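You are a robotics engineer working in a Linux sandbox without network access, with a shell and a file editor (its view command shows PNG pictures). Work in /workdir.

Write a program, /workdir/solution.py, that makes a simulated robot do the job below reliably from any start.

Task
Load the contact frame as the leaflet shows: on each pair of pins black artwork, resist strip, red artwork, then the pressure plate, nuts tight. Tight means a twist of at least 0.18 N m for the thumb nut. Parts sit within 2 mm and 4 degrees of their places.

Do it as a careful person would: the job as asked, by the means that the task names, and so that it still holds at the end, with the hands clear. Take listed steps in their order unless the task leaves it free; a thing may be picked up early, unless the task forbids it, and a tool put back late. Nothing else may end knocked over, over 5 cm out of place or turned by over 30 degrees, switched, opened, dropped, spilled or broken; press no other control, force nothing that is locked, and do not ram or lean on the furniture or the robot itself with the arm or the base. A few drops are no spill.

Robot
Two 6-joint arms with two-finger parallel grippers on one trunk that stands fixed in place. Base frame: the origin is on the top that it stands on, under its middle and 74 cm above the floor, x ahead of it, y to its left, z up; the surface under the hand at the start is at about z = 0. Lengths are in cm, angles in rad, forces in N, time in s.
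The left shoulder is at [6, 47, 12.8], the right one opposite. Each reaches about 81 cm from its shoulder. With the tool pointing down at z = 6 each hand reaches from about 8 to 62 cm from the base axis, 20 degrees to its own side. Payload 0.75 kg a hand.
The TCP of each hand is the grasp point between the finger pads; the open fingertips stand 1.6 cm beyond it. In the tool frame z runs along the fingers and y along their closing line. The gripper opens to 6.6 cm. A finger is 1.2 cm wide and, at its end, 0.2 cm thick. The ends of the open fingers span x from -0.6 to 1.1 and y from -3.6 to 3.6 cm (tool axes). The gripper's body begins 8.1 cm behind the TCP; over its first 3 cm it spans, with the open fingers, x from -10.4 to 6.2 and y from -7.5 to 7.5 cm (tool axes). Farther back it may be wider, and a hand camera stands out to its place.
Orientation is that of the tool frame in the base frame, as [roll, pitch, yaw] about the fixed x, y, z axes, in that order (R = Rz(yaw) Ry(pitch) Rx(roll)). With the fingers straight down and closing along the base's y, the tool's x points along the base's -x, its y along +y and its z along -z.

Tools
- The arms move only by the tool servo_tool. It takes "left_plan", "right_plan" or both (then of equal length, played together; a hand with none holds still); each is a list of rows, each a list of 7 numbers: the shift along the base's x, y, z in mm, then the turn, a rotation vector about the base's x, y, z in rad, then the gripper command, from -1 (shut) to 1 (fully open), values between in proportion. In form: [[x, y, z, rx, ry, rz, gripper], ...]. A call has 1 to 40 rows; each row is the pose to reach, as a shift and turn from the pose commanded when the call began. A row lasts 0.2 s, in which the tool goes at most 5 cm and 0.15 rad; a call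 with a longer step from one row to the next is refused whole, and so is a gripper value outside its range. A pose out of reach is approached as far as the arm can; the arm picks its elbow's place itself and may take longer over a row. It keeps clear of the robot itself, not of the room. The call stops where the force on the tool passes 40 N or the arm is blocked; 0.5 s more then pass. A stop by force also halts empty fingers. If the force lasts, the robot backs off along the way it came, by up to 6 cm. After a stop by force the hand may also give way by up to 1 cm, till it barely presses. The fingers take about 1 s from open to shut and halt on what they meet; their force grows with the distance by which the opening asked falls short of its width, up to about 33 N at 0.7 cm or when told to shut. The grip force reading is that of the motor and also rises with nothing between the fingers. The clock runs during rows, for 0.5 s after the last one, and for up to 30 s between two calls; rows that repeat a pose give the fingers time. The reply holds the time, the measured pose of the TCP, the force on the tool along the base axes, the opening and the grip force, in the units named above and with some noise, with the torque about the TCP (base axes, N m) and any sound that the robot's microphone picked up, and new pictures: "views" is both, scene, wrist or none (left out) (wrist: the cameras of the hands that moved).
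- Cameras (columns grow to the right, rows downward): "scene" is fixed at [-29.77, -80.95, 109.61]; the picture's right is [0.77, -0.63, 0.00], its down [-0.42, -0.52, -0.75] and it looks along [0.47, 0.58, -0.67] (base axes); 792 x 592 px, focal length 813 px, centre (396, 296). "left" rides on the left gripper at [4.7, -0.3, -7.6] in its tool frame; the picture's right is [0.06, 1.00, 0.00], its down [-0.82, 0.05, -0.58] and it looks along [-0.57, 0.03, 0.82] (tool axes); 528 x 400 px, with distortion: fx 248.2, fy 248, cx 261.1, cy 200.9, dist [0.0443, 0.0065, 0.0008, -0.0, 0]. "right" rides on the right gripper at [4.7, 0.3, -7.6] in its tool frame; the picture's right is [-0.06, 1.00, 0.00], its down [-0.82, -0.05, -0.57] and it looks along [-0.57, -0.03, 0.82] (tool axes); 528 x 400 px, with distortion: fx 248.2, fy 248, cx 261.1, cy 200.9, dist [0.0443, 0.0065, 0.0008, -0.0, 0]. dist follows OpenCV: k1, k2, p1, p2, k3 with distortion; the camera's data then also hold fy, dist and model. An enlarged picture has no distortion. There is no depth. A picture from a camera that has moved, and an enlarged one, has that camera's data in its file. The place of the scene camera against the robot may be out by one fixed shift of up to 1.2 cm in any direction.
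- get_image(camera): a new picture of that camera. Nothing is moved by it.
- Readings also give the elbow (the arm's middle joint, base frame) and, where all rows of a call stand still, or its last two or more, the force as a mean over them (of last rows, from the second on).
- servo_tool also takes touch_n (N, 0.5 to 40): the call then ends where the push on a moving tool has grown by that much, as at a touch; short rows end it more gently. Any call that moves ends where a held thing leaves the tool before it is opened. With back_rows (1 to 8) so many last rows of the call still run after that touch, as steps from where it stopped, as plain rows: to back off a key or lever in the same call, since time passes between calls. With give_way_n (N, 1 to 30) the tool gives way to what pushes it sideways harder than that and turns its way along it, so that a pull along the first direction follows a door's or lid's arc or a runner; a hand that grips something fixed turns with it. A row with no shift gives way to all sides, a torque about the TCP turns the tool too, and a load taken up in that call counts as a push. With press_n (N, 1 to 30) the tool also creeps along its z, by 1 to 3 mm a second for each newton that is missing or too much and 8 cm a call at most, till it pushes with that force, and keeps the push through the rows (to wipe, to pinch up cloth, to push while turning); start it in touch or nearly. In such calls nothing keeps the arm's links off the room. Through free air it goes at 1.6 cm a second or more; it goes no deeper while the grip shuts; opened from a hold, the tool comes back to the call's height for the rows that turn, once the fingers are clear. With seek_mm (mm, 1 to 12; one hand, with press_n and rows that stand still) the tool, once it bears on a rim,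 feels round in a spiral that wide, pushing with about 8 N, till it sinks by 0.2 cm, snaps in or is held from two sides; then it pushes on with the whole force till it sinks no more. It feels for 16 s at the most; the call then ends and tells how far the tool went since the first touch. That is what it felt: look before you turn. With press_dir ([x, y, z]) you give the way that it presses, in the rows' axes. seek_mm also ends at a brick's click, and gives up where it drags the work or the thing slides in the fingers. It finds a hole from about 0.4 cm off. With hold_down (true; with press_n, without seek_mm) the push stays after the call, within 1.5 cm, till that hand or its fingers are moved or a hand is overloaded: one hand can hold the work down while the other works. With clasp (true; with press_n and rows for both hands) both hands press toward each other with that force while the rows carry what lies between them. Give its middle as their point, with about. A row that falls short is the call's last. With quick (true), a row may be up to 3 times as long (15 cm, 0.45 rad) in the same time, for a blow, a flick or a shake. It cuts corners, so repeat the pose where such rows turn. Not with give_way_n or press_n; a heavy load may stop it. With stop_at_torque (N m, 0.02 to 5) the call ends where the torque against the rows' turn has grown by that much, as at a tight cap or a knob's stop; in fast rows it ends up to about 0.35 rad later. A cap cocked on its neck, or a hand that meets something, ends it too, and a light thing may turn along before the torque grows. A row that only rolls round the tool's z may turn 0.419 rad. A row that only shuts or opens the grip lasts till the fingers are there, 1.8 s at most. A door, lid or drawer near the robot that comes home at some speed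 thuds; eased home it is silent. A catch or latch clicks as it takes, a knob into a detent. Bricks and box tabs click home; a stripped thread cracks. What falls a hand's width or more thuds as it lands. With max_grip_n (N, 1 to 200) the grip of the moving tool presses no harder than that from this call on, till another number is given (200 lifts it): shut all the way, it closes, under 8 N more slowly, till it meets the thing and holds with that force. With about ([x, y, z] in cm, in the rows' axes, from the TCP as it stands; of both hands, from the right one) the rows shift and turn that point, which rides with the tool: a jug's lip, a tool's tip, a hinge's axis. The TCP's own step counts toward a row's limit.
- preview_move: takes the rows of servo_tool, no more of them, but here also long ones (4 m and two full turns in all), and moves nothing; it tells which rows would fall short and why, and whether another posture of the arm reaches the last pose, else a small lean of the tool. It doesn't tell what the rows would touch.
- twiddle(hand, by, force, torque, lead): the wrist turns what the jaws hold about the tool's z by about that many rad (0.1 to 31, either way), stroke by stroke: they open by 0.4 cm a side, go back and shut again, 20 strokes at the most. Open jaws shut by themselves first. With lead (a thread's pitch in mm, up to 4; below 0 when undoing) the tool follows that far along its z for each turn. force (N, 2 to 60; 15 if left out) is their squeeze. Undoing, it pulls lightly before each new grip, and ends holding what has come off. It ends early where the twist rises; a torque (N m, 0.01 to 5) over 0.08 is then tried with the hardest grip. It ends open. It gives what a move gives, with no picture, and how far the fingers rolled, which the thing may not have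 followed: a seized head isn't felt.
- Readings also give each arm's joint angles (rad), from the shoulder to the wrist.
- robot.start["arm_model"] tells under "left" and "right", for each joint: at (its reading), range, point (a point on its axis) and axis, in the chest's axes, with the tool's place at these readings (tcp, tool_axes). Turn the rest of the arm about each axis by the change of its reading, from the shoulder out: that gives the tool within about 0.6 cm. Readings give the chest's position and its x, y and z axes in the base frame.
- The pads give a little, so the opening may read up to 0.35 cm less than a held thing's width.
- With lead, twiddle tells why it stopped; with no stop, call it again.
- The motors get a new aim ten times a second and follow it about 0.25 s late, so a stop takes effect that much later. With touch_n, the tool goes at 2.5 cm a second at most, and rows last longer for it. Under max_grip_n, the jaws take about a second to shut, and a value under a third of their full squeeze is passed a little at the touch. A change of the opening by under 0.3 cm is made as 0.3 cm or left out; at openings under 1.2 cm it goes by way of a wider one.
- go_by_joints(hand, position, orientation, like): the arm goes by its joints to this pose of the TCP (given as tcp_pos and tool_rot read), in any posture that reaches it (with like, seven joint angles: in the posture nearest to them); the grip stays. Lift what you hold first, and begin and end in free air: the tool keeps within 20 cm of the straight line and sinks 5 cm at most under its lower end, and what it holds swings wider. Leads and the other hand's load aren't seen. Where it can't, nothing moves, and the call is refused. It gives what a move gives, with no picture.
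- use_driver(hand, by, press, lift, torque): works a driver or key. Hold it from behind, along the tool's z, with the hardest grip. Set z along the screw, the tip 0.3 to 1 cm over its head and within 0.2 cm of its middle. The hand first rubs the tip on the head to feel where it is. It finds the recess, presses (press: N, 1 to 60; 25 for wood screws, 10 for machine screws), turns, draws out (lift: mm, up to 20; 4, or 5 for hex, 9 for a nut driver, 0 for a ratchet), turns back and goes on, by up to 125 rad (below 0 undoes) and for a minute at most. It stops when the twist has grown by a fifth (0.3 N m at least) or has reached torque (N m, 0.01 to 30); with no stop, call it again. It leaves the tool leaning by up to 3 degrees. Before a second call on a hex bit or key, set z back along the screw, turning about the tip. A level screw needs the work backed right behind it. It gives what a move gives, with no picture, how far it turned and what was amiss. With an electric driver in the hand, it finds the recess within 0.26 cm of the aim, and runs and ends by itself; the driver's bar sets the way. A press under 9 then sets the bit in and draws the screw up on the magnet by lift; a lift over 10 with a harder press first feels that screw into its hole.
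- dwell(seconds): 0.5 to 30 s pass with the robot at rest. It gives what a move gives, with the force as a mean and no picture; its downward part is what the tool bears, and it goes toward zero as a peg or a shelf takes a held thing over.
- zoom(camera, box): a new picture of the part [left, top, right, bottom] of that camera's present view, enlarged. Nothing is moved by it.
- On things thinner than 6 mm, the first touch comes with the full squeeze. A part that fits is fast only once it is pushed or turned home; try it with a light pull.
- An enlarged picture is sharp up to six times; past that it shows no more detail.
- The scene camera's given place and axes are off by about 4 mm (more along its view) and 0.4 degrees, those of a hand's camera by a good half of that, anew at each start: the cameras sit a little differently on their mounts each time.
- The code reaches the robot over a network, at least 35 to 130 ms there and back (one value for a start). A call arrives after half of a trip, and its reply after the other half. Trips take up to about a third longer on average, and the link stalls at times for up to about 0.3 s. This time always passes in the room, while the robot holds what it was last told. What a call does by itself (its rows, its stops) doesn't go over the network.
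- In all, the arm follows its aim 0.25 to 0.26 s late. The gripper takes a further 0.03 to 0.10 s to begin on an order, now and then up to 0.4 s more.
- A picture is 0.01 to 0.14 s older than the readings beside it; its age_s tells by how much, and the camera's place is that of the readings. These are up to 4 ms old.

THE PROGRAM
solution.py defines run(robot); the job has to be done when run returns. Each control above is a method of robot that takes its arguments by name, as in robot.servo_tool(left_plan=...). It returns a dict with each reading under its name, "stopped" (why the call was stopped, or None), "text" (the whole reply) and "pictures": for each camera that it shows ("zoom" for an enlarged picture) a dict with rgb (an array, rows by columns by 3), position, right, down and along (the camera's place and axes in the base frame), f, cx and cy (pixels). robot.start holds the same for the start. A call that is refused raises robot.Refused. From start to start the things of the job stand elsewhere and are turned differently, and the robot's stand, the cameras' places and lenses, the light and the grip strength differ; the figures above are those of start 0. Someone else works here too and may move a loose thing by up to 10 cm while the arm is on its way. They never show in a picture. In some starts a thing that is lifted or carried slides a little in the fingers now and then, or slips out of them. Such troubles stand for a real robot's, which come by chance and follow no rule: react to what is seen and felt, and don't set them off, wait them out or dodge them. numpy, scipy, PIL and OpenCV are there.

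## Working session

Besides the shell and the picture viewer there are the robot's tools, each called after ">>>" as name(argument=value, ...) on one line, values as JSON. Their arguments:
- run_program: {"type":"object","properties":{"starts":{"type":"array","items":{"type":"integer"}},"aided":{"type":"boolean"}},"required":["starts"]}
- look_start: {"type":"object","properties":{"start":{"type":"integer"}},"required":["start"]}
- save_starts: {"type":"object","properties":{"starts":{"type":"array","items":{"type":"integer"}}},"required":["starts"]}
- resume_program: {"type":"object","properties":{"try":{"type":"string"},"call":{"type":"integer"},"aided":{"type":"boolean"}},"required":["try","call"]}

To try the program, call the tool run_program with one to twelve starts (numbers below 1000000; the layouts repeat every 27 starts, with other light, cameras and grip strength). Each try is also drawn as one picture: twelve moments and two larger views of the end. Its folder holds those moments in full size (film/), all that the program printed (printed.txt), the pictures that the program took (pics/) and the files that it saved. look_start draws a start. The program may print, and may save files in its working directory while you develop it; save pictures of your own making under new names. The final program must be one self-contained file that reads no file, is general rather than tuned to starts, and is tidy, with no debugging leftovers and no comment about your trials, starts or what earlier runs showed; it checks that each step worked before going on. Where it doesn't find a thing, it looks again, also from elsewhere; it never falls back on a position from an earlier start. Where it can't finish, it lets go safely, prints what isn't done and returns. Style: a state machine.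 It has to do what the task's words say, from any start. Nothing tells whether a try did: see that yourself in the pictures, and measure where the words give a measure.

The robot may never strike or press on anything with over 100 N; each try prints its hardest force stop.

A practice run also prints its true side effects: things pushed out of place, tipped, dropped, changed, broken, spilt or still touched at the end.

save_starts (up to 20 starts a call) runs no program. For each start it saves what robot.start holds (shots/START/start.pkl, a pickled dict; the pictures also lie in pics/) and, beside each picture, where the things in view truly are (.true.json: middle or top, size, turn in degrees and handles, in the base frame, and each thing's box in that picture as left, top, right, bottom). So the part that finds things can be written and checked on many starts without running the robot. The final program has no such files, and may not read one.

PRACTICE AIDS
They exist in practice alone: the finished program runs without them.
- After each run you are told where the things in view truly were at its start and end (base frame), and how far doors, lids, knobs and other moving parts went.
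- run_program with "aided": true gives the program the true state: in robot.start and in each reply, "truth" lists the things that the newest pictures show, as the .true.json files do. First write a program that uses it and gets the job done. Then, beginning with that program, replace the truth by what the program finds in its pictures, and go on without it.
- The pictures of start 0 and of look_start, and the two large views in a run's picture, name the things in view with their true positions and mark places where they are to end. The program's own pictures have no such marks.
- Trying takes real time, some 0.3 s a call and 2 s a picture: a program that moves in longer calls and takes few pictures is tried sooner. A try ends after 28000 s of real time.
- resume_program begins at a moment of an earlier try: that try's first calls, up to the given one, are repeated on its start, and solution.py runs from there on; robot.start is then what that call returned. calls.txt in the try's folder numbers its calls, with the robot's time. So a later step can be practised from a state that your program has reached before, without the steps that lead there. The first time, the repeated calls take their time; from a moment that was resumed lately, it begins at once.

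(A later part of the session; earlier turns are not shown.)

```bash
cd /workdir && cat src/70_job.py
```

```text
# ---------------------------------------------------------------------------
# The job, as a state machine
# ---------------------------------------------------------------------------


class State(Enum):
    START = auto()
    FIND_FRAME = auto()
    CALIBRATE = auto()
    SURVEY = auto()
    NEXT_STEP = auto()
    FIND_PART = auto()
    PICK = auto()
    PASS_ON = auto()
    PLACE = auto()
    CHECK = auto()
    SCREW = auto()
    INSPECT = auto()
    RECOVER = auto()
    GIVE_UP = auto()
    LEAVE = auto()
    DONE = auto()


class Job:
    TROUBLES_PER_STEP = 8

    def __init__(self, robot):
        self.robot, self.bench = robot, Bench()
        self.main, self.helper = (Hand(robot, side, self.bench) for side in ("left", "right"))
        self.hand = self.main           # the hand that is at work; the other one is parked
        self.seat = None                # the seat that is being filled
        self.part = None                # the loose part that is meant for it
        self.last_seen = None           # where a part that has gone missing was
        self.frame_known = False
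        first, second = self.bench.seats[-2:]
        # A nut tightened alone would tip the plate, so the first is only run down before the second is tight.
        self.screwing = [(first, 0.07), (second, None), (first, None), (second, None)]
        self.trouble, self.troubles = None, 0

    def run(self):
        state = State.START
        while state is not State.DONE:
            try:
                state = getattr(self, state.name.lower())()
            except (Trouble, self.robot.Refused) as trouble:
                print(f"{state.name}: {trouble}")
                self.trouble, self.troubles = trouble, self.troubles + 1
                state = {State.GIVE_UP: State.LEAVE, State.LEAVE: State.DONE}.get(state, State.RECOVER)
                if state is State.RECOVER and self.troubles > self.TROUBLES_PER_STEP:
                    state = State.GIVE_UP
        self.report()

    # ----- helpers

    def use(self, hand):
        if hand is not self.hand:
            self.hand.park()
            self.hand = hand
        return hand

    def scene_view(self):
        view = View(self.robot.get_image(camera="scene")["pictures"]["scene"])
        return view, view.read_pose

    def search(self, kinds, near, looks):
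        """Looks over the bench, from near a place outward, till none of these kinds is lacking."""
        bench = self.bench
        for k, sight in enumerate(self.use(self.main).lookouts(near, bench.frame.at, looks)):
            for view, camera in [sight] + ([self.scene_view()] if k % 6 == 5 else []):
                overhead = Overhead(view, camera, bench.frame.at, 40)
                for thing in (thing for kind in bench.lacking() for thing in overhead.things(kind)):
                    bench.note(thing)
            if not set(kinds) & set(bench.lacking()):
                break

    # ----- states

    def start(self):
        self.helper.park()
        return State.FIND_FRAME

    def find_frame(self):
        frame, middle = self.bench.frame, np.array([32.0, 0.0, 0.0])
        near = frame.at if self.main.calibrated else middle + (0, 15, 0)
        self.hand.park()
        lookouts = [] if self.hand.load else self.use(self.main).lookouts(near, middle, 2)
        for view, camera in chain([self.scene_view()], lookouts):
            fits = Overhead(view, camera, middle, 42).find(frame, shown=0.5)
            if fits:
                self.bench.home = frame.T = at_rest(FRAME, camera, fits[0])
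                self.frame_known = True
                return State.NEXT_STEP if self.main.calibrated else State.CALIBRATE
        raise Trouble("the contact frame is nowhere to be seen")

    def calibrate(self):
        self.main.calibrate(self.bench.frame, 10, leans=(-25, -8, 10, 28))
        return State.SURVEY

    def survey(self):
        self.search(self.bench.lacking(), self.bench.frame.at + (17, 0, 0), 1)
        return State.NEXT_STEP

    def next_step(self):
        if self.hand.load:
            return State.PLACE if self.hand is self.main else State.PASS_ON
        self.seat = next((seat for seat in self.bench.seats if not seat.filled), None)
        if self.seat:
            return State.FIND_PART
        return State.SCREW if self.screwing else State.INSPECT

    def find_part(self):
        kind = self.seat.kind
        if self.last_seen is not None or not self.bench.loose(kind):
            self.search([kind], self.bench.frame.at if self.last_seen is None else self.last_seen, 3)
            self.last_seen = None
        if not self.bench.loose(kind):
            raise Trouble(f"no {kind.name} is to be seen")
        self.part = self.bench.loose(kind)[0]
        return State.PICK

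    def pick(self):
        """The main hand takes the part; where that is awkward or impossible, the helper does."""
        part, hand = self.part, self.use(self.main)
        grasp = hand.first_allowed(hand.grasps(part))
        if grasp is None or grasp.cost > AWKWARD:
            other = next(iter(self.helper.grasps(part)), None)
            if other and (grasp is None or other.cost + 1 < grasp.cost):
                hand = self.use(self.helper)
                if not hand.calibrated:
                    hand.calibrate(part, 7, leans=(-8, 10, 28))
                grasp = hand.first_allowed(hand.grasps(part))
        if grasp is None:
            raise Trouble(f"the {part.kind.name} at {part.at.round(1)} cannot be reached")
        self.use(hand).pick(part, grasp.meaning)
        self.part = None
        return State.NEXT_STEP

    def pass_on(self):
        """The helper lays its load where the main hand can take it with ease."""
        kind = self.helper.load.kind
        for T in self.bench.free_places(kind, self.helper.tool[:3, 3]):
            choice = self.helper.best_turn(T, 0.5)
            if choice and choice.cost < AWKWARD and any(
                    grasp.cost < AWKWARD - 1 for grasp in self.main.grasps(Thing(kind, T))):
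                self.helper.set_down(T @ choice.meaning)
                return State.NEXT_STEP
        raise Trouble(f"there is no place to pass the {kind.name} on")

    def place(self):
        self.main.insert(self.seat)
        return State.CHECK

    def check(self):
        """Looks whether the part that was let go has come to sit in its place."""
        seat, part = self.seat, self.bench.seated(self.seat)
        rest = seat.let_go if seat.kind is NUT else 0.0
        self.last_seen = part.at
        freedom = (0.05, 0.05, 0.3, 0.02, 0.02, 0.001) if seat.kind.round else (0.3, 0.3, 0.3, 0.05, 0.05, 0.05)
        fit = self.main.sight(Thing(part.kind, shift(z=rest) @ part.T, part.shape), freedom, 0.4)
        gap = pose_gap(part.T, self.main.camera @ fit.T)
        if norm(gap[:2]) > 0.2 or gap[2] > rest + 0.25 or norm(gap[3:]) > 3 * DEG:
            raise Trouble(f"the {seat.kind.name} sits {gap[:3].round(2)} cm off its place")
        seat.filled, self.last_seen, self.troubles = True, None, 0
        return State.NEXT_STEP

    def screw(self):
        self.main.sight_frame()
        self.main.screw(*self.screwing[0])
        self.screwing.pop(0)
        self.troubles = 0
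        return State.NEXT_STEP

    def inspect(self):
        return State.LEAVE

    def recover(self):
        hand, trouble = self.hand, self.trouble
        hand.call("dwell", seconds=1.0)
        if hand.load and not hand.holds(hand.load.kind):
            self.last_seen, hand.load = apply(hand.tool, FINGERTIP) * (1, 1, 0), None
        if not hand.load and hand.grip == -1:
            hand.set_fingers(min(hand.opening + 1.5, FULL_OPENING))
        if apply(hand.tool, FINGERTIP)[2] < TRAVEL_HEIGHT - 3:
            hand.go(hand.lifted(hand.tool, 3), touching=True)
        if self.part:
            self.last_seen = self.part.at
            self.bench.forget(self.part)
            self.part = None
        if isinstance(trouble, NotSeen) and trouble.thing is self.bench.frame:
            self.frame_known = False
        if not self.frame_known:
            return State.FIND_FRAME
        return State.NEXT_STEP if self.main.calibrated else State.CALIBRATE

    def give_up(self):
        hand = self.hand
        if hand.load:
            for T in self.bench.free_places(hand.load.kind, hand.tool[:3, 3]):
                choice = hand.best_turn(T, 0.5)
                if choice:
                    hand.set_down(T @ choice.meaning)
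                    break
        return State.LEAVE

    def leave(self):
        self.hand.park()
        return State.DONE

    def report(self):
        left = [f"a {seat.kind.name} is not in its place" for seat in self.bench.seats if not seat.filled]
        left += ["the nuts are not tight"] if self.screwing else []
        print("Not done: " + "; ".join(left) + "." if left else "The contact frame is loaded and its nuts are tight.")


AWKWARD = 3.5


def run(robot):
    Job(robot).run()
```

```bash
cd /workdir && cat src/60_hand.py
```

```text
# ---------------------------------------------------------------------------
# What a hand can do at the bench
# ---------------------------------------------------------------------------

NUT_IN_HAND = np.array([0.05, 0.0, 1.62])   # the point of the fingers that a nut is turned about
STROKE = 2.65                               # the wrist rolls from this angle to its opposite
SEATING_TWIST, TIGHT_TWIST = 0.12, 0.22     # N m


@dataclass
class Choice:
    """A pose that the hand could take, with its cost and what it stands for."""
    cost: float
    T: np.ndarray
    meaning: object = None


class Hand(Arm):
    def __init__(self, robot, side, bench):
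        super().__init__(robot, side)
        self.bench = bench
        self.load = None    # the thing that it holds, with its pose in tool axes

    @property
    def calibrated(self):
        return len(self.calibration.sightings) >= 5

    def park(self):
        self.travel(fingertips_at(np.r_[self.chain.shoulder[:2] + (26, 0), 22], 0.0))

    # ----- choosing poses

    def rated(self, choices, opening, but=None):
        """The choices that the arm can reach and leave again, the cheapest first."""
        rated = []
        for choice in choices:
            postures = [self.posture(T) for T in (choice.T, shift(z=3) @ choice.T)]
            if all(q is not None for q in postures) and self.posture(self.raised(choice.T)) is not None:
                cost = choice.cost + max(self.chain.strain(q) for q in postures)
                cost += self.bench.crowding(choice.T, opening, but) if cost < np.inf else 0.0
                rated += [Choice(cost, choice.T, choice.meaning)] if cost < np.inf else []
        return sorted(rated, key=lambda choice: choice.cost)

    def first_allowed(self, choices):
        return next((choice for choice in choices[:30] if self.may_travel(choice.T)), None)

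    def grasps(self, part):
        """Ways to take a part; each stands for the tool's pose in the part's axes."""
        kind, choices = part.kind, []
        tips = kind.tips if abs(part.at[2] - Berth.top) < 0.3 else max(kind.tips, 0.0)
        for (rank, (back, lean)), angle in product(enumerate(kind.holds), kind.turns):
            hold = turn(Z_AXIS, angle) @ fingertips_at(np.array([-back, 0, tips]), 0.0, lean * DEG)
            choices.append(Choice(0.6 * rank, part.T @ hold, hold))
        return self.rated(choices, kind.opening, part)

    def viewpoints(self, point, distances, leans):
        """Poses from which the camera has a point in view, at these distances and leans (degrees)."""
        return self.rated([Choice(abs(lean - 15) / 15, self.view_pose(point, distance, heading, lean * DEG))
                           for distance, lean, heading in product(distances, leans, ANY_WAY[::2])], FULL_OPENING)

    # ----- seeing

    def see(self):
        view = self.look()
        if self.load:
            view.blockers = [solid.placed(inv(self.calibration.mount)) for solid in self.load.solids]
        return view

    def fit(self, view, thing, T, freedom, reach):
        """Fits a thing expected at T in the camera, with an enlarged picture if it is small."""
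        views = [view]
        if thing.kind.round:
            views.append(self.zoom(view, apply(T, thing.shape.edges(inv(T)[:3, 3]).at)))
        return fit_shape(views, thing.shape, T, freedom, reach)

    def sight(self, thing, freedom, reach, view=None):
        """Checks that a thing is about where it is believed to be, and returns the fit."""
        view = view or self.see()
        fit = self.fit(view, thing, inv(self.camera) @ thing.T, freedom, reach)
        if not (fit.confirms(0.05, 0.55) if thing.kind is FRAME else fit.confirms(0.15)):
            raise NotSeen(thing)
        return fit

    def track(self, part, closeness=1.0):
        """Corrects the pose of a loose part; closeness scales how far off it may be."""
        fit = self.sight(part, closeness * np.array(part.kind.play), 0.15 + 0.55 * closeness)
        part.T = at_rest(part.kind, self.camera, fit)

    def sight_frame(self):
        """Corrects the frame's pose from a view above it."""
        frame = self.bench.frame
        choice = self.first_allowed(self.viewpoints(frame.at + 3 * Z_AXIS, (22,), (15, 0)))
        if choice is None:
            raise NotSeen(frame)
        self.travel(choice.T)
        frame.T = at_rest(FRAME, self.camera, self.sight(frame, (0.5, 0.5, 0.1, 0.005, 0.005, 0.04), 0.7))

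    def lookouts(self, near, area, looks):
        """Goes to high views, first so many of a place and then of the area round it, and yields them."""
        grid = [area + (x, y, 0) for x, y in product((-17, 0, 17), (-24, 0, 24))]
        grid = sorted((point for point in grid if norm(point - near) > 5), key=lambda point: norm(point - near))
        seen, self.grip = [], 1.0
        for point in [near] * looks + 2 * grid:
            headings = [heading for other, heading in seen if other is point]
            choice = self.first_allowed([choice for choice in self.viewpoints(point, (32,), (15, -5, -25))
                                         if all(abs(wrap(yaw_of(choice.T) - used)) > 1.3 for used in headings)])
            if choice:
                seen.append((point, yaw_of(choice.T)))
                self.travel(choice.T)
                yield self.see(), self.camera

    def calibrate(self, thing, count, leans):
        """Learns the arm's true kinematics from views of a thing, each chosen to teach the most."""
        model, aim = self.calibration, thing.at + 2 * Z_AXIS
        choices = self.viewpoints(aim, (16, 22, 30), leans)
        for _ in range(count + 4):
            if len(model.sightings) >= count:
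                break
            for choice in choices:
                expected = inv(choice.T @ model.mount) @ thing.T
                choice.meaning = (-model.gain(self.posture(choice.T), expected) if model.sightings
                                  else choice.cost - norm(expected[:3, 3]))
            choice = self.first_allowed(sorted(choices, key=lambda choice: choice.meaning))
            if choice is None:
                break
            self.travel(choice.T)
            self.learn_from(thing)
            choices = [other for other in choices if other is not choice and self.posture(other.T) is not None]
        if not self.calibrated:
            raise NotSeen(thing)

    def learn_from(self, thing):
        view, T = self.see(), inv(self.camera) @ thing.T
        doubt = self.calibration.doubt(self.q, T)[:3].max()
        if doubt > 0.15:
            fits = Overhead(view, self.camera, thing.at, thing.kind.size + 2 + 3 * doubt).find(thing, shown=0.3)
            T = min((fit.T for fit in fits), key=lambda found: norm((found - T)[:3, 3]), default=T)
        fit = self.fit(view, thing, T, (2, 2, 2, 0.15, 0.15, 1), 0.5)
        if fit.confirms(0.3):
            self.calibration.learn(self.q, fit, thing.T)

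    # ----- taking and putting

    def holds(self, kind):
        return -0.45 < self.opening - kind.width < 0.45

    def pick(self, part, hold):
        """Takes a part with the tool at pose hold in the part's axes, and lifts it clear."""
        kind = part.kind
        over = kind.height - kind.tips + 0.8
        self.grip = 2 * kind.opening / FULL_OPENING - 1
        self.travel(self.raised(shift(z=over) @ part.T @ hold))
        self.track(part)
        self.go(shift(z=over) @ part.T @ hold)
        self.track(part, 0.25)
        grasp = part.T @ hold
        self.settle(shift(z=over - 0.4) @ grasp, sideways=0.15, vertical=0.3)
        self.settle(grasp, sideways=0.12, vertical=0.1, touching=apply(grasp, FINGERTIP)[2] < 0.2)
        in_hand = inv(self.tool) @ part.T
        in_hand[1, 3] = 0.0
        self.set_fingers(0, kind.force)
        if not self.holds(kind):
            raise Trouble(f"the fingers closed to {self.opening} cm on the {kind.name}")
        self.bench.forget(part)
        self.load = Thing(kind, in_hand, HeldPin() if kind is PIN else None)
        for height in (0.6, 1.6, 3.0):
            self.go(shift(z=height) @ grasp, touching=height < 2)
        self.measure(0.4)

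    def measure(self, reach=0.25):
        """Finds how the load sits between the fingers, and returns the picture."""
        load, view = self.load, self.see()
        if not self.holds(load.kind):
            raise Trouble(f"the {load.kind.name} has left the fingers")
        T = inv(self.calibration.mount) @ load.T
        views = [copy.copy(view)]
        views[0].blockers = []
        freedom = (0.2, 0.1, 0.1, 0.03, 0.06, 0.03)
        if load.kind.round:
            views.append(self.zoom(view, apply(T, load.shape.edges(inv(T)[:3, 3]).at)))
            freedom = (0.1, 0.1, 0.04, 0.04, 0.04, 0.001)
            for each in views:
                each.free = np.ones_like(each.free)
        fit = fit_shape(views, load.shape, T, freedom, reach)
        if fit.support < 0.4:
            raise Trouble(f"the {load.kind.name} is not seen between the fingers")
        load.T = self.calibration.mount @ fit.T
        return view

    def best_turn(self, T, height):
        """The cheapest of the equivalent turns with which the load can be brought to a height over T."""
        kind = self.load.kind
        turns = [turn(Z_AXIS, angle) for angle in kind.turns]
        choices = [Choice(0.0, T @ shift(z=height) @ each @ inv(self.load.T), each) for each in turns]
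        return self.first_allowed(self.rated(choices, kind.width + 1.2))

    def release(self):
        self.set_fingers(self.load.kind.width + 1.2)
        self.load = None
        self.go(self.lifted(self.tool, 3))

    def set_down(self, T):
        """Lays the load on the bench at pose T."""
        def goal(height):
            return shift(z=height) @ T @ inv(self.load.T)
        kind, low = self.load.kind, max(0.08, 0.08 - apply(inv(self.load.T), FINGERTIP)[2])
        self.travel(goal(low + 2))
        self.measure()
        self.settle(goal(low + 0.8), sideways=0.2, vertical=0.2)
        self.dip(1.0, FINGERTIP)
        self.release()
        self.bench.note(Thing(kind, T))

    def insert(self, seat):
        """Brings the load onto its hole, pins or studs, and lets go only once it has gone in."""
        frame, load, kind = self.bench.frame, self.load, seat.kind
        choice = self.best_turn(frame.T @ shift(*seat.at), seat.let_go)
        if choice is None:
            raise Trouble(f"the {kind.name} cannot be brought to its place as it is held")

        def goal(height):
            return frame.T @ shift(*seat.at) @ shift(z=height) @ choice.meaning @ inv(load.T)

        def height_over_entry():
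            marks = apply(load.T, kind.marks)
            return (apply(self.tool, marks) - apply(goal(seat.entry), marks))[:, 2]

        self.travel(goal(seat.entry + 6))
        frame.T = self.camera @ self.sight(frame, (0.3, 0.3, 0.15, 0.008, 0.008, 0.02), 0.5).T
        for attempt in range(6):
            self.go(goal(seat.entry + 0.7), touching=attempt > 0)
            view = self.measure()
            frame.T = self.camera @ self.sight(frame, (0.05, 0.05, 0.05, 0.003, 0.003, 0.005), 0.25, view).T
            marks = apply(load.T, kind.marks)
            middle = marks.mean(0)
            slope = self.dip_slope(middle)
            lead = pose(0.22 * slope / slope[2] * (1, 1, 0))
            self.settle(lead @ goal(seat.entry + 0.2), marks, 0.07, 0.1)
            self.dip(height_over_entry().mean() + (0.8 if kind.round else 0.55), middle)
            if height_over_entry().max() > -0.35:
                self.dip(height_over_entry().mean() + 0.8, middle, wiggle=0.05)
            if not kind.round:
                self.measure()
            if height_over_entry().max() < -0.25:
                break
        else:
            raise Trouble(f"the {kind.name} does not go into its place")
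        height = seat.entry + height_over_entry().mean()
        while height > seat.let_go + 0.01:
            height = max(height - 0.6, seat.let_go)
            self.go(goal(height), touching=True)
        self.release()

    # ----- screwing

    def over_nut(self, nut, height=0.0, roll=None):
        """The upright tool pose that grips a nut, at the wrist's present roll or at this one."""
        def upright(heading):
            R = hand_axes(heading)
            return pose(nut.at + (0, 0, NUT.tips + height) - R @ NUT_IN_HAND, R)
        T = upright(yaw_of(self.tool) + np.pi)
        if roll is not None:
            T = upright(0.0)
            T = upright((roll - self.posture(T)[5]) * self.chain.forward(self.posture(T))[1][5, 2])
        return T

    def screw(self, seat, gap_left=None):
        """Turns a nut down, stroke by stroke, till about this gap is left under it, or till it is tight."""
        nut = self.bench.seated(seat)
        nut.T = shift(z=seat.let_go / 2) @ nut.T
        self.grip = 2 * 4.0 / FULL_OPENING - 1
        self.travel(self.over_nut(nut, 3.0, STROKE))
        nut.T = self.camera @ self.sight(nut, (0.5, 0.5, 0.4, 0.005, 0.005, 0.001), 0.6).T
        self.go(self.over_nut(nut))
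        bearing = nut.at[2] - seat.at[2] < 0.15
        for _ in range(24):
            self.roll(STROKE)
            nut.T = self.camera @ self.sight(nut, (0.3, 0.3, 0.15, 0.005, 0.005, 0.001), 0.5).T
            to_go = np.inf if gap_left is None else 2 * np.pi * (nut.at[2] - seat.at[2] - gap_left) / Nut.pitch
            if to_go < 2:
                break
            self.settle(self.over_nut(nut), (NUT_IN_HAND,), 0.07, 0.15)
            self.set_fingers(0, 200)
            if not self.holds(NUT):
                raise Trouble("the fingers missed the nut")
            if bearing and gap_left is None:
                tight = self.roll(STROKE - 1.6, TIGHT_TWIST)
            else:
                tight, bearing = False, self.roll(STROKE - min(to_go, 2 * STROKE), SEATING_TWIST)
            nut.T[:2, 3] = apply(self.tool, NUT_IN_HAND)[:2]
            self.set_fingers(4.0)
            if tight:
                break
        else:
            raise Trouble("the nut does not come tight")
        self.go(shift(z=3) @ self.tool)
```

```bash
cd /workdir && cat src/40_arm.py
```

```text
# ---------------------------------------------------------------------------
# An arm: its kinematics, their calibration from pictures, and its moves
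# ---------------------------------------------------------------------------

DOWN = np.diag([-1.0, 1.0, -1.0])
FINGERTIP = np.array([0.28, 0.0, 1.62])     # middle of the fingers' ends, in tool axes
TRAVEL_HEIGHT = 9.0


class Trouble(Exception):
    """A step did not work out; the text says what was seen or felt."""


class NotSeen(Trouble):
    def __init__(self, thing):
        super().__init__(f"the {thing.kind.name} is not seen at {thing.at.round(1)}")
        self.thing = thing


class Stopped(Trouble):
    """The robot ended a move early."""


def hand_axes(heading, lean=0.0):
    """Fingers down, the hand camera looking toward heading; lean swings its gaze downward."""
    return rot(Z_AXIS * heading) @ rot(Y_AXIS * lean) @ DOWN


def fingertips_at(point, heading, lean=0.0):
    R = hand_axes(heading, lean)
    return pose(point - R @ FINGERTIP, R)


def twists(axes, points, at):
    """Columns: the shift of point at and the turn, for a unit turn about each axis."""
    return np.vstack([np.cross(axes, at - points).T, np.transpose(axes)])


class Chain:
    """The six joints as the robot describes them."""

    def __init__(self, start, side):
        model, chest = start["arm_model"][side], np.array(start["chest position"])
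        self.used = [k for k, axis in enumerate(model["axis"]) if norm(axis) > 0.5]
        self.at, self.range = (np.array(model[key])[self.used] for key in ("at", "range"))
        self.points = np.array(model["point"])[self.used] + chest
        self.axes = unit(np.array(model["axis"])[self.used])
        axes = Rotation.from_matrix(np.transpose(model["tool_axes"])).as_matrix()
        self.tool = pose(model["tcp"] + chest, axes)
        self.shoulder = self.points[1]
        self.low = self.range[:, 0] + (0.03, 0.03, 0.35, 1.4, 2.0, 0.03)
        self.high = self.range[:, 1] - (0.03, 0.03, 0.03, 1.4, 0.03, 0.03)

    def forward(self, q):
        """The tool's pose, and the axes of the joints with a point on each."""
        T, axes, points = np.eye(4), [], []
        for axis, point, angle in zip(self.axes, self.points, q - self.at):
            axes.append(T[:3, :3] @ axis)
            points.append(T[:3, :3] @ point + T[:3, 3])
            R = rot(axis * angle)
            T = T @ pose(point - R @ point, R)
        return T @ self.tool, np.array(axes), np.array(points)

    def solve(self, T, q):
        """The joint angles near q that give pose T, or None."""
        for _ in range(40):
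            now, axes, points = self.forward(q)
            gap = pose_gap(now, T)
            if np.abs(gap).max() < 1e-5:
                return np.r_[q[:5], wrap(q[5])]
            step = np.linalg.lstsq(twists(axes, points, now[:3, 3]), gap, rcond=1e-6)[0]
            q = q + step * min(1.0, 0.4 / np.abs(step[:5]).max())
        return None

    def posture(self, T):
        """The elbow-up joint angles for pose T, or None where they come near a limit."""
        here, there = (P[:2, 3] - self.shoulder[:2] for P in (self.tool, T))
        swing = wrap(np.arctan2(there[1], there[0]) - np.arctan2(here[1], here[0]))
        q = np.array([self.at[0] + swing * self.axes[0, 2], 0.2, 1.5, 0.0, 1.4, 0.0])
        gap = pose_gap(self.forward(q)[0], T)
        q[5] = gap[5]
        q = self.solve(T, q)
        return q if q is not None and np.all((q > self.low) & (q < self.high)) else None

    def strain(self, q):
        """A cost that grows with the wrist's roll and toward the joints' limits; infinite close to them."""
        room = np.minimum(q - self.low, self.high - q) - (0.07, 0.07, 0.15, 0.2, 0.05, 0.12)
        tight = np.maximum(1 - room / (0.2, 0.2, 0.4, 0.2, 0.2, 0.15), 0)
        return 0.2 * abs(q[5]) + 2.5 * tight @ tight if room.min() > 0 else np.inf


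class Calibration:
    """What lies between the readings and the truth: joint offsets, the arm's base, the camera's mount."""
    NOISE = np.r_[[0.025] * 3, [0.08 * DEG] * 3]

    def __init__(self, chain, mount):
        self.chain, self.given_mount = chain, mount
        self.prior = np.r_[[2.5 * DEG] * 6, 2.0, 2.0, 1.0, 0.5 * DEG, 0.5 * DEG, 2 * DEG, [0.2] * 3, [0.3 * DEG] * 3]
        self.covariance = np.diag(self.prior ** 2)
        self.sightings = []
        self.take(np.zeros(18))

    def take(self, values):
        self.values, self.offsets = values, values[:6]
        foot = pose(self.chain.points[0])
        self.base = moved(foot, values[6:12]) @ inv(foot)
        self.mount = moved(self.given_mount, values[12:])

    def tool(self, q):
        return self.base @ self.chain.forward(q + self.offsets)[0]

    def slopes(self, q, in_camera):
        """The pose of a thing that the camera sees so, and how each value changes it (its own axes)."""
        tool, axes, points = self.chain.forward(q + self.offsets)
        tool, axes, points = self.base @ tool, axes @ self.base[:3, :3].T, apply(self.base, points)
        camera = tool @ self.mount
        T, R, none = camera @ in_camera, tool[:3, :3], np.zeros((3, 3))
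        J = np.hstack([twists(axes, points, T[:3, 3]),
                       np.vstack([np.eye(3), none]), twists(np.eye(3), points[0], T[:3, 3]),
                       np.vstack([R, none]), twists(R.T, camera[:3, 3], T[:3, 3])])
        return T, np.kron(np.eye(2), T[:3, :3].T) @ J

    def doubt(self, q, in_camera):
        """How far off a thing's place in the camera may be, along and about its own axes."""
        J = self.slopes(q, in_camera)[1]
        return np.sqrt(np.diag(J @ self.covariance @ J.T))

    def gain(self, q, in_camera):
        """How much a sighting of a thing at that pose in the camera would teach."""
        J = self.slopes(q, in_camera)[1] / (self.NOISE * norm(in_camera[:3, 3]) / 15)[:, None]
        return np.linalg.slogdet(np.eye(6) + J @ self.covariance @ J.T)[1]

    def learn(self, q, fit, truth):
        """Adds a sighting of a thing whose true pose is known."""
        self.sightings.append((q, fit.T, truth, np.linalg.inv(fit.covariance + np.diag(self.NOISE ** 2))))
        for _ in range(2):
            information, pull = np.diag(self.prior ** -2.0), -self.values / self.prior ** 2
            for q, in_camera, truth, weight in self.sightings:
                T, J = self.slopes(q, in_camera)
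                off = inv(T) @ truth
                miss = np.r_[off[:3, 3], rot_vector(off[:3, :3])]
                expected = np.linalg.inv(weight) + J @ self.covariance @ J.T
                weight = weight / (1 + miss @ np.linalg.solve(expected, miss) / 20)
                information += J.T @ weight @ J
                pull += J.T @ weight @ miss
            self.take(self.values + np.linalg.solve(information, pull))
        self.covariance = np.linalg.inv(information)


class Slack:
    """Learns how far each joint trails its command, so that the command can lead it by as much.

    The trail is made of friction, the sag under the arm's weight, a part that varies from move to
    move, and the error in the commanded pose as it is reckoned here.
    """
    SCATTER = np.array([2.0, 2.5, 4.0, 2.0, 3.0, 2.5]) * 1e-3

    def __init__(self, chain):
        self.chain = chain
        friction, sag = np.array([[2.6, 17, 6.5, 3, 4, 2.8], [0, 19, 11, 70, 35, 0]]) * 1e-3
        self.values = np.r_[np.zeros(6), friction, sag, 0, 0, 0.45, 0, -0.006, 0]
        spread = np.r_[self.SCATTER, friction / 4, sag / 3, [0.2] * 3, [0.004] * 3]
        self.covariance = np.diag(spread ** 2)

    def slopes(self, q, sides):
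        T, axes, points = self.chain.forward(q)
        lever = np.cross(axes, apply(T, (0, 0, -12)) - points)[:, 2] / 40
        load = np.r_[1, 0.18 + 0.82 * abs(lever[1]), 1, 1, 1, 1]
        own = np.eye(6)
        own[3:, 3:] = T[:3, :3]
        reckoning = np.linalg.lstsq(twists(axes, points, T[:3, 3]), own, rcond=1e-4)[0]
        return np.hstack([np.eye(6), np.diag(sides * load), np.diag(lever), -reckoning])

    def command(self, q, sides=0.0):
        """The command that holds the joints at q; sides, from -1 to 1, is which way it pulls them."""
        return q + self.slopes(q, sides) @ self.values

    def sides(self, q, command):
        middle = self.command(q)
        return (command - middle) / (self.command(q, 1.0) - middle)

    def restart(self):
        """After a stop the robot takes the measured pose as its command."""
        self.values[18:] = self.covariance[18:] = self.covariance[:, 18:] = 0
        self.covariance[18:, 18:] = np.diag(np.r_[[0.1] * 3, [0.002] * 3] ** 2)

    def learn(self, q, command, travel, last_leg):
        """After a free move: a joint that moved to the end trails by its full friction."""
        kept = np.r_[[np.exp(-0.03 - norm(travel) / 0.25)] * 6, np.ones(18)]
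        self.values *= kept
        self.covariance *= np.outer(kept, kept)
        self.covariance[:6, :6] += np.diag((1 - kept[:6] ** 2) * self.SCATTER ** 2)
        sides = self.sides(q, command)
        moving = (np.abs(last_leg) > 1.5e-3) & (travel * last_leg > 0)
        use = moving | (np.abs(sides) > 1)
        H = self.slopes(q, np.sign(np.where(moving, last_leg, sides)))[use]
        noise = np.diag((0.5 * self.SCATTER + 0.02 * np.minimum(np.abs(last_leg), 0.1))[use] ** 2)
        gain = self.covariance @ H.T @ np.linalg.inv(H @ self.covariance @ H.T + noise)
        self.values += gain @ ((command - q)[use] - H @ self.values)
        self.values[6:12] = np.maximum(self.values[6:12], 1e-3)
        self.covariance -= gain @ H @ self.covariance


class Arm:
    FINGER = np.array([(0.66, 0.0, 2.0), (0.66, 0.25, 2.0), (-0.2, 0.0, 1.75), (-0.2, 0.25, 1.75),
                       (2.35, 0.0, -4.3), (2.75, 0.5, -4.7), (2.55, 2.6, -4.2), (2.2, 2.7, -5.5),
                       (-1.0, 0.0, -3.0), (-1.0, 0.0, -6.0), (1.0, 4.0, -7.0), (2.3, 3.3, -4.6)])

    def __init__(self, robot, side):
        self.robot, self.side = robot, side
        self.chain = Chain(robot.start, side)
        self.slack, self.grip = Slack(self.chain), 1.0
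        self.read(robot.start)
        self.command = self.chain.solve(pose(self.chain.forward(self.q)[0][:3, 3], DOWN), self.q)
        camera = View(robot.start["pictures"][side]).read_pose
        self.calibration = Calibration(self.chain, inv(self.chain.forward(self.q)[0]) @ camera)

    def read(self, reply):
        """Takes the joint angles that best agree with both the read angles and the read pose."""
        side = self.side
        R = Rotation.from_euler("xyz", reply[side + "_tool_rot"]).as_matrix()
        q = np.array(reply[side + "_joint angles"])[self.chain.used]
        T, axes, points = self.chain.forward(q)
        trust = np.array([0.04] * 3 + [0.7] * 3)
        J = twists(axes, points, T[:3, 3]) * trust[:, None]
        gap = pose_gap(T, pose(reply[side + "_tcp_pos"], R)) * trust
        self.q = q + np.linalg.solve(J.T @ J + np.eye(6), J.T @ gap)
        self.opening = reply[side + "_opening"]
        return reply

    @property
    def tool(self):
        return self.calibration.tool(self.q)

    @property
    def camera(self):
        return self.tool @ self.calibration.mount

    def posture(self, T):
        """The joint readings at which the tool truly is at T, or None."""
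        q = self.chain.posture(inv(self.calibration.base) @ T)
        return None if q is None else q - self.calibration.offsets

    def call(self, tool, **arguments):
        reply = self.read(getattr(self.robot, tool)(**arguments))
        if reply["stopped"] or "out of reach" in reply["text"]:
            self.command = self.q
            self.slack.restart()
            raise Stopped(f"the {self.side} hand stopped: {reply['stopped'] or 'out of reach'}")
        return reply

    def plan(self, commands):
        """Joint commands as rows for the robot."""
        begin = self.chain.forward(self.command)[0]
        gaps = np.array([pose_gap(begin, self.chain.forward(command)[0]) for command in commands])
        return {self.side + "_plan": np.c_[10 * gaps[:, :3], gaps[:, 3:], [self.grip] * len(gaps)].tolist()}

    def play(self, commands, **options):
        """Sends joint commands, as rows of a permitted length."""
        rows = [self.command]
        for command in commands:
            gap = pose_gap(*(self.chain.forward(c)[0] for c in (rows[-1], command)))
            count = int(max(norm(gap[:3]) / 4.4, norm(gap[3:]) / 0.138)) + 1
            rows += list(np.linspace(rows[-1], command, count + 1)[1:])
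        for leg in np.array_split(rows[1:], (len(rows) + 38) // 40):
            reply = self.call("servo_tool", **self.plan(leg), **options)
            self.command = leg[-1]
        return reply

    def route(self, goal, T):
        """Joint angles, row by row, that take the TCP straight to T and ease off at the end."""
        begin, model = self.tool, self.calibration
        span = max(norm(T[:3, 3] - begin[:3, 3]) / 3.5, norm(pose_gap(begin, T)[3:]) / 0.12,
                   np.abs(goal - self.q).max() / 0.12, 1e-6)
        count = int(np.ceil(span))
        shares = np.arange(1, count + 1) / count
        if count > 1:
            shares = np.insert(shares, -1, 1 - 0.25 / count)
        route = []
        for share in shares:
            q = self.q + share * (goal - self.q)
            way = pose(begin[:3, 3] + share * (T[:3, 3] - begin[:3, 3]), model.tool(q)[:3, :3])
            straight = self.chain.solve(inv(model.base) @ way, q + model.offsets)
            route.append(q if straight is None else straight - model.offsets)
        return route

    def go(self, T, touching=False):
        """Moves the tool straight to its true pose T; touching, where it may meet something."""
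        goal = self.posture(T)
        if goal is None:
            raise Trouble(f"the {self.side} hand cannot reach {T[:3, 3].round(1)}")
        route = np.array([self.q, self.q] + self.route(goal, T))
        travels = route[2:] - route[:-2]
        resting = np.clip(self.slack.sides(self.q, self.command), -0.5, 0.5)
        sides = np.where(np.abs(travels) > 6e-4, np.sign(travels), resting)
        self.play([self.slack.command(q, side) for q, side in zip(route[2:], sides)])
        if not touching:
            self.slack.learn(self.q, self.command, self.q - route[0], travels[-1])

    def lifted(self, T, rise):
        """Pose T lifted, and drawn in or pushed out as far as the arm's reach requires."""
        inward = unit((self.chain.shoulder - T[:3, 3]) * (1, 1, 0))
        choices = [pose(rise * (Z_AXIS + pull * inward)) @ T for pull in (0, 0.4, 0.8, -0.4, 1.4)]
        return next((P for P in choices if self.posture(P) is not None), choices[0])

    def raised(self, T):
        """Pose T lifted to travelling height."""
        rise = TRAVEL_HEIGHT - apply(T, FINGERTIP)[2]
        return self.lifted(T, rise) if rise > 1.5 else T

    def travel(self, T):
        """Goes to T over the things on the bench."""
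        now = self.tool
        for waypoint in (self.raised(now), self.raised(T)):
            if waypoint is not now and waypoint is not T:
                self.go(waypoint)
        self.go(T)

    def may_travel(self, T):
        """Whether the robot would let the arm go to T, clear of its trunk and of the other arm."""
        stops = [self.q] + [self.posture(P) for P in (self.raised(T), T)]
        if any(q is None for q in stops):
            return False
        route = [q for a, b in zip(stops, stops[1:]) for q in np.linspace(a, b, 7)[1:]]
        plan = self.plan([self.slack.command(q) for q in route])
        return "every row is in reach" in self.robot.preview_move(**plan)["text"]

    def miss(self, T, points=(FINGERTIP,)):
        """The largest sideways and vertical distances of these tool points from where T has them."""
        gaps = apply(T, points) - apply(self.tool, points)
        return np.linalg.norm(gaps[:, :2], axis=1).max(), np.abs(gaps[:, 2]).max()

    def settle(self, T, points=(FINGERTIP,), sideways=0.08, vertical=0.15, touching=False):
        """Goes to T and corrects till the tool is there within the tolerances, or gives up near it."""
        for _ in range(6):
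            if np.all(np.array(self.miss(T, points)) <= (sideways, vertical)):
                return
            self.go(T, touching=touching)
        if max(self.miss(T, points)) > 0.45:
            raise Trouble(f"the {self.side} hand is held off {T[:3, 3].round(1)}")

    def dip_slope(self, point):
        """How a tool point moves for each radian of the shoulder alone."""
        _, axes, points = self.chain.forward(self.q + self.calibration.offsets)
        base = self.calibration.base
        return np.cross(base[:3, :3] @ axes[1], apply(self.tool, point) - apply(base, points[1]))

    def dip(self, depth, point, wiggle=0.0):
        """Lowers the tool by the shoulder alone, so that friction holds the other joints in line.

        With wiggle (cm) the waist and wrist then circle, which lets a chamfer draw the part in.
        """
        travel = np.eye(6)[1] * depth / -self.dip_slope(point)[2]
        low = self.slack.command(self.q + travel, np.sign(travel))
        commands = [low - travel * share for share in (1.0, 0.6, 0.3, 0.0)]
        if wiggle:
            swing = self.slack.values[6:12] + wiggle / np.array([40, 40, 35, 20, 22, 6])
            commands += [low + swing * (np.cos(a), 0, 0, 0, np.sin(a), np.cos(1.5 * a))
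                         for a in np.arange(8) * np.pi / 2] + [low]
        self.play(commands)

    def roll(self, angle, twist=None):
        """Turns the last joint alone to this reading, bearing down lightly.

        With twist (N m), it turns in one call that this much resistance ends, and tells whether it did.
        """
        route = np.linspace(self.q, np.r_[self.q[:5], angle], 41 if twist else 13)[1:]
        try:
            self.play([self.slack.command(q, 0.5 * np.eye(6)[1]) for q in route],
                      **({"stop_at_torque": twist} if twist else {}))
        except Stopped as stop:
            if "torque" not in str(stop):
                raise
            return True
        return False

    def set_fingers(self, opening, force=None):
        """Opens or shuts the fingers where the hand stands, and returns the opening that they got to."""
        self.grip = float(np.clip(2 * opening / FULL_OPENING - 1, -1, 1))
        options = {} if force is None else {"max_grip_n": force}
        self.play([self.command] * (3 if opening == 0 else 1), **options)
        return self.opening

    def look(self):
        self.call("dwell", seconds=0.5)
        return self.mask_fingers(View(self.robot.get_image(camera=self.side)["pictures"][self.side]))

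    def zoom(self, view, points, margin=0.5):
        """An enlarged view round these points (camera axes), from the same place as view."""
        pixels = view.pixels(points)
        room = margin * view.f[0] / points[:, 2].min()
        half = max((np.ptp(pixels, axis=0) / 2 + room) / view.size) * view.size
        half = np.clip(half, view.size / 10, view.size / 2 - 1)
        middle = np.clip((pixels.min(0) + pixels.max(0)) / 2, half, view.size - half)
        box = np.rint(np.r_[middle - half, middle + half]).astype(int).tolist()
        return self.mask_fingers(View(self.robot.zoom(camera=self.side, box=box)["pictures"]["zoom"]))

    def mask_fingers(self, view):
        for side in (-1, 1):
            corners = (self.FINGER + (0, self.opening / 2, 0)) * (1, side, 1)
            seen = apply(inv(self.calibration.mount), corners)
            pixels = seen[:, :2] / np.maximum(seen[:, 2:], 0.5) * view.f + view.centre
            cv2.fillConvexPoly(view.free, cv2.convexHull(np.rint(pixels).astype(np.int32)), 0)
        view.free = cv2.erode(view.free, np.ones((7, 7), np.uint8), iterations=round(view.f[0] / 250))
        return view

    def view_pose(self, point, distance, heading, lean, row=-0.3):
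        """The tool pose from which the camera has point this far off, above the fingers in its picture."""
        R = hand_axes(heading, lean)
        return pose(point - R @ apply(self.calibration.mount, distance * unit((0, row, 1))), R)
```

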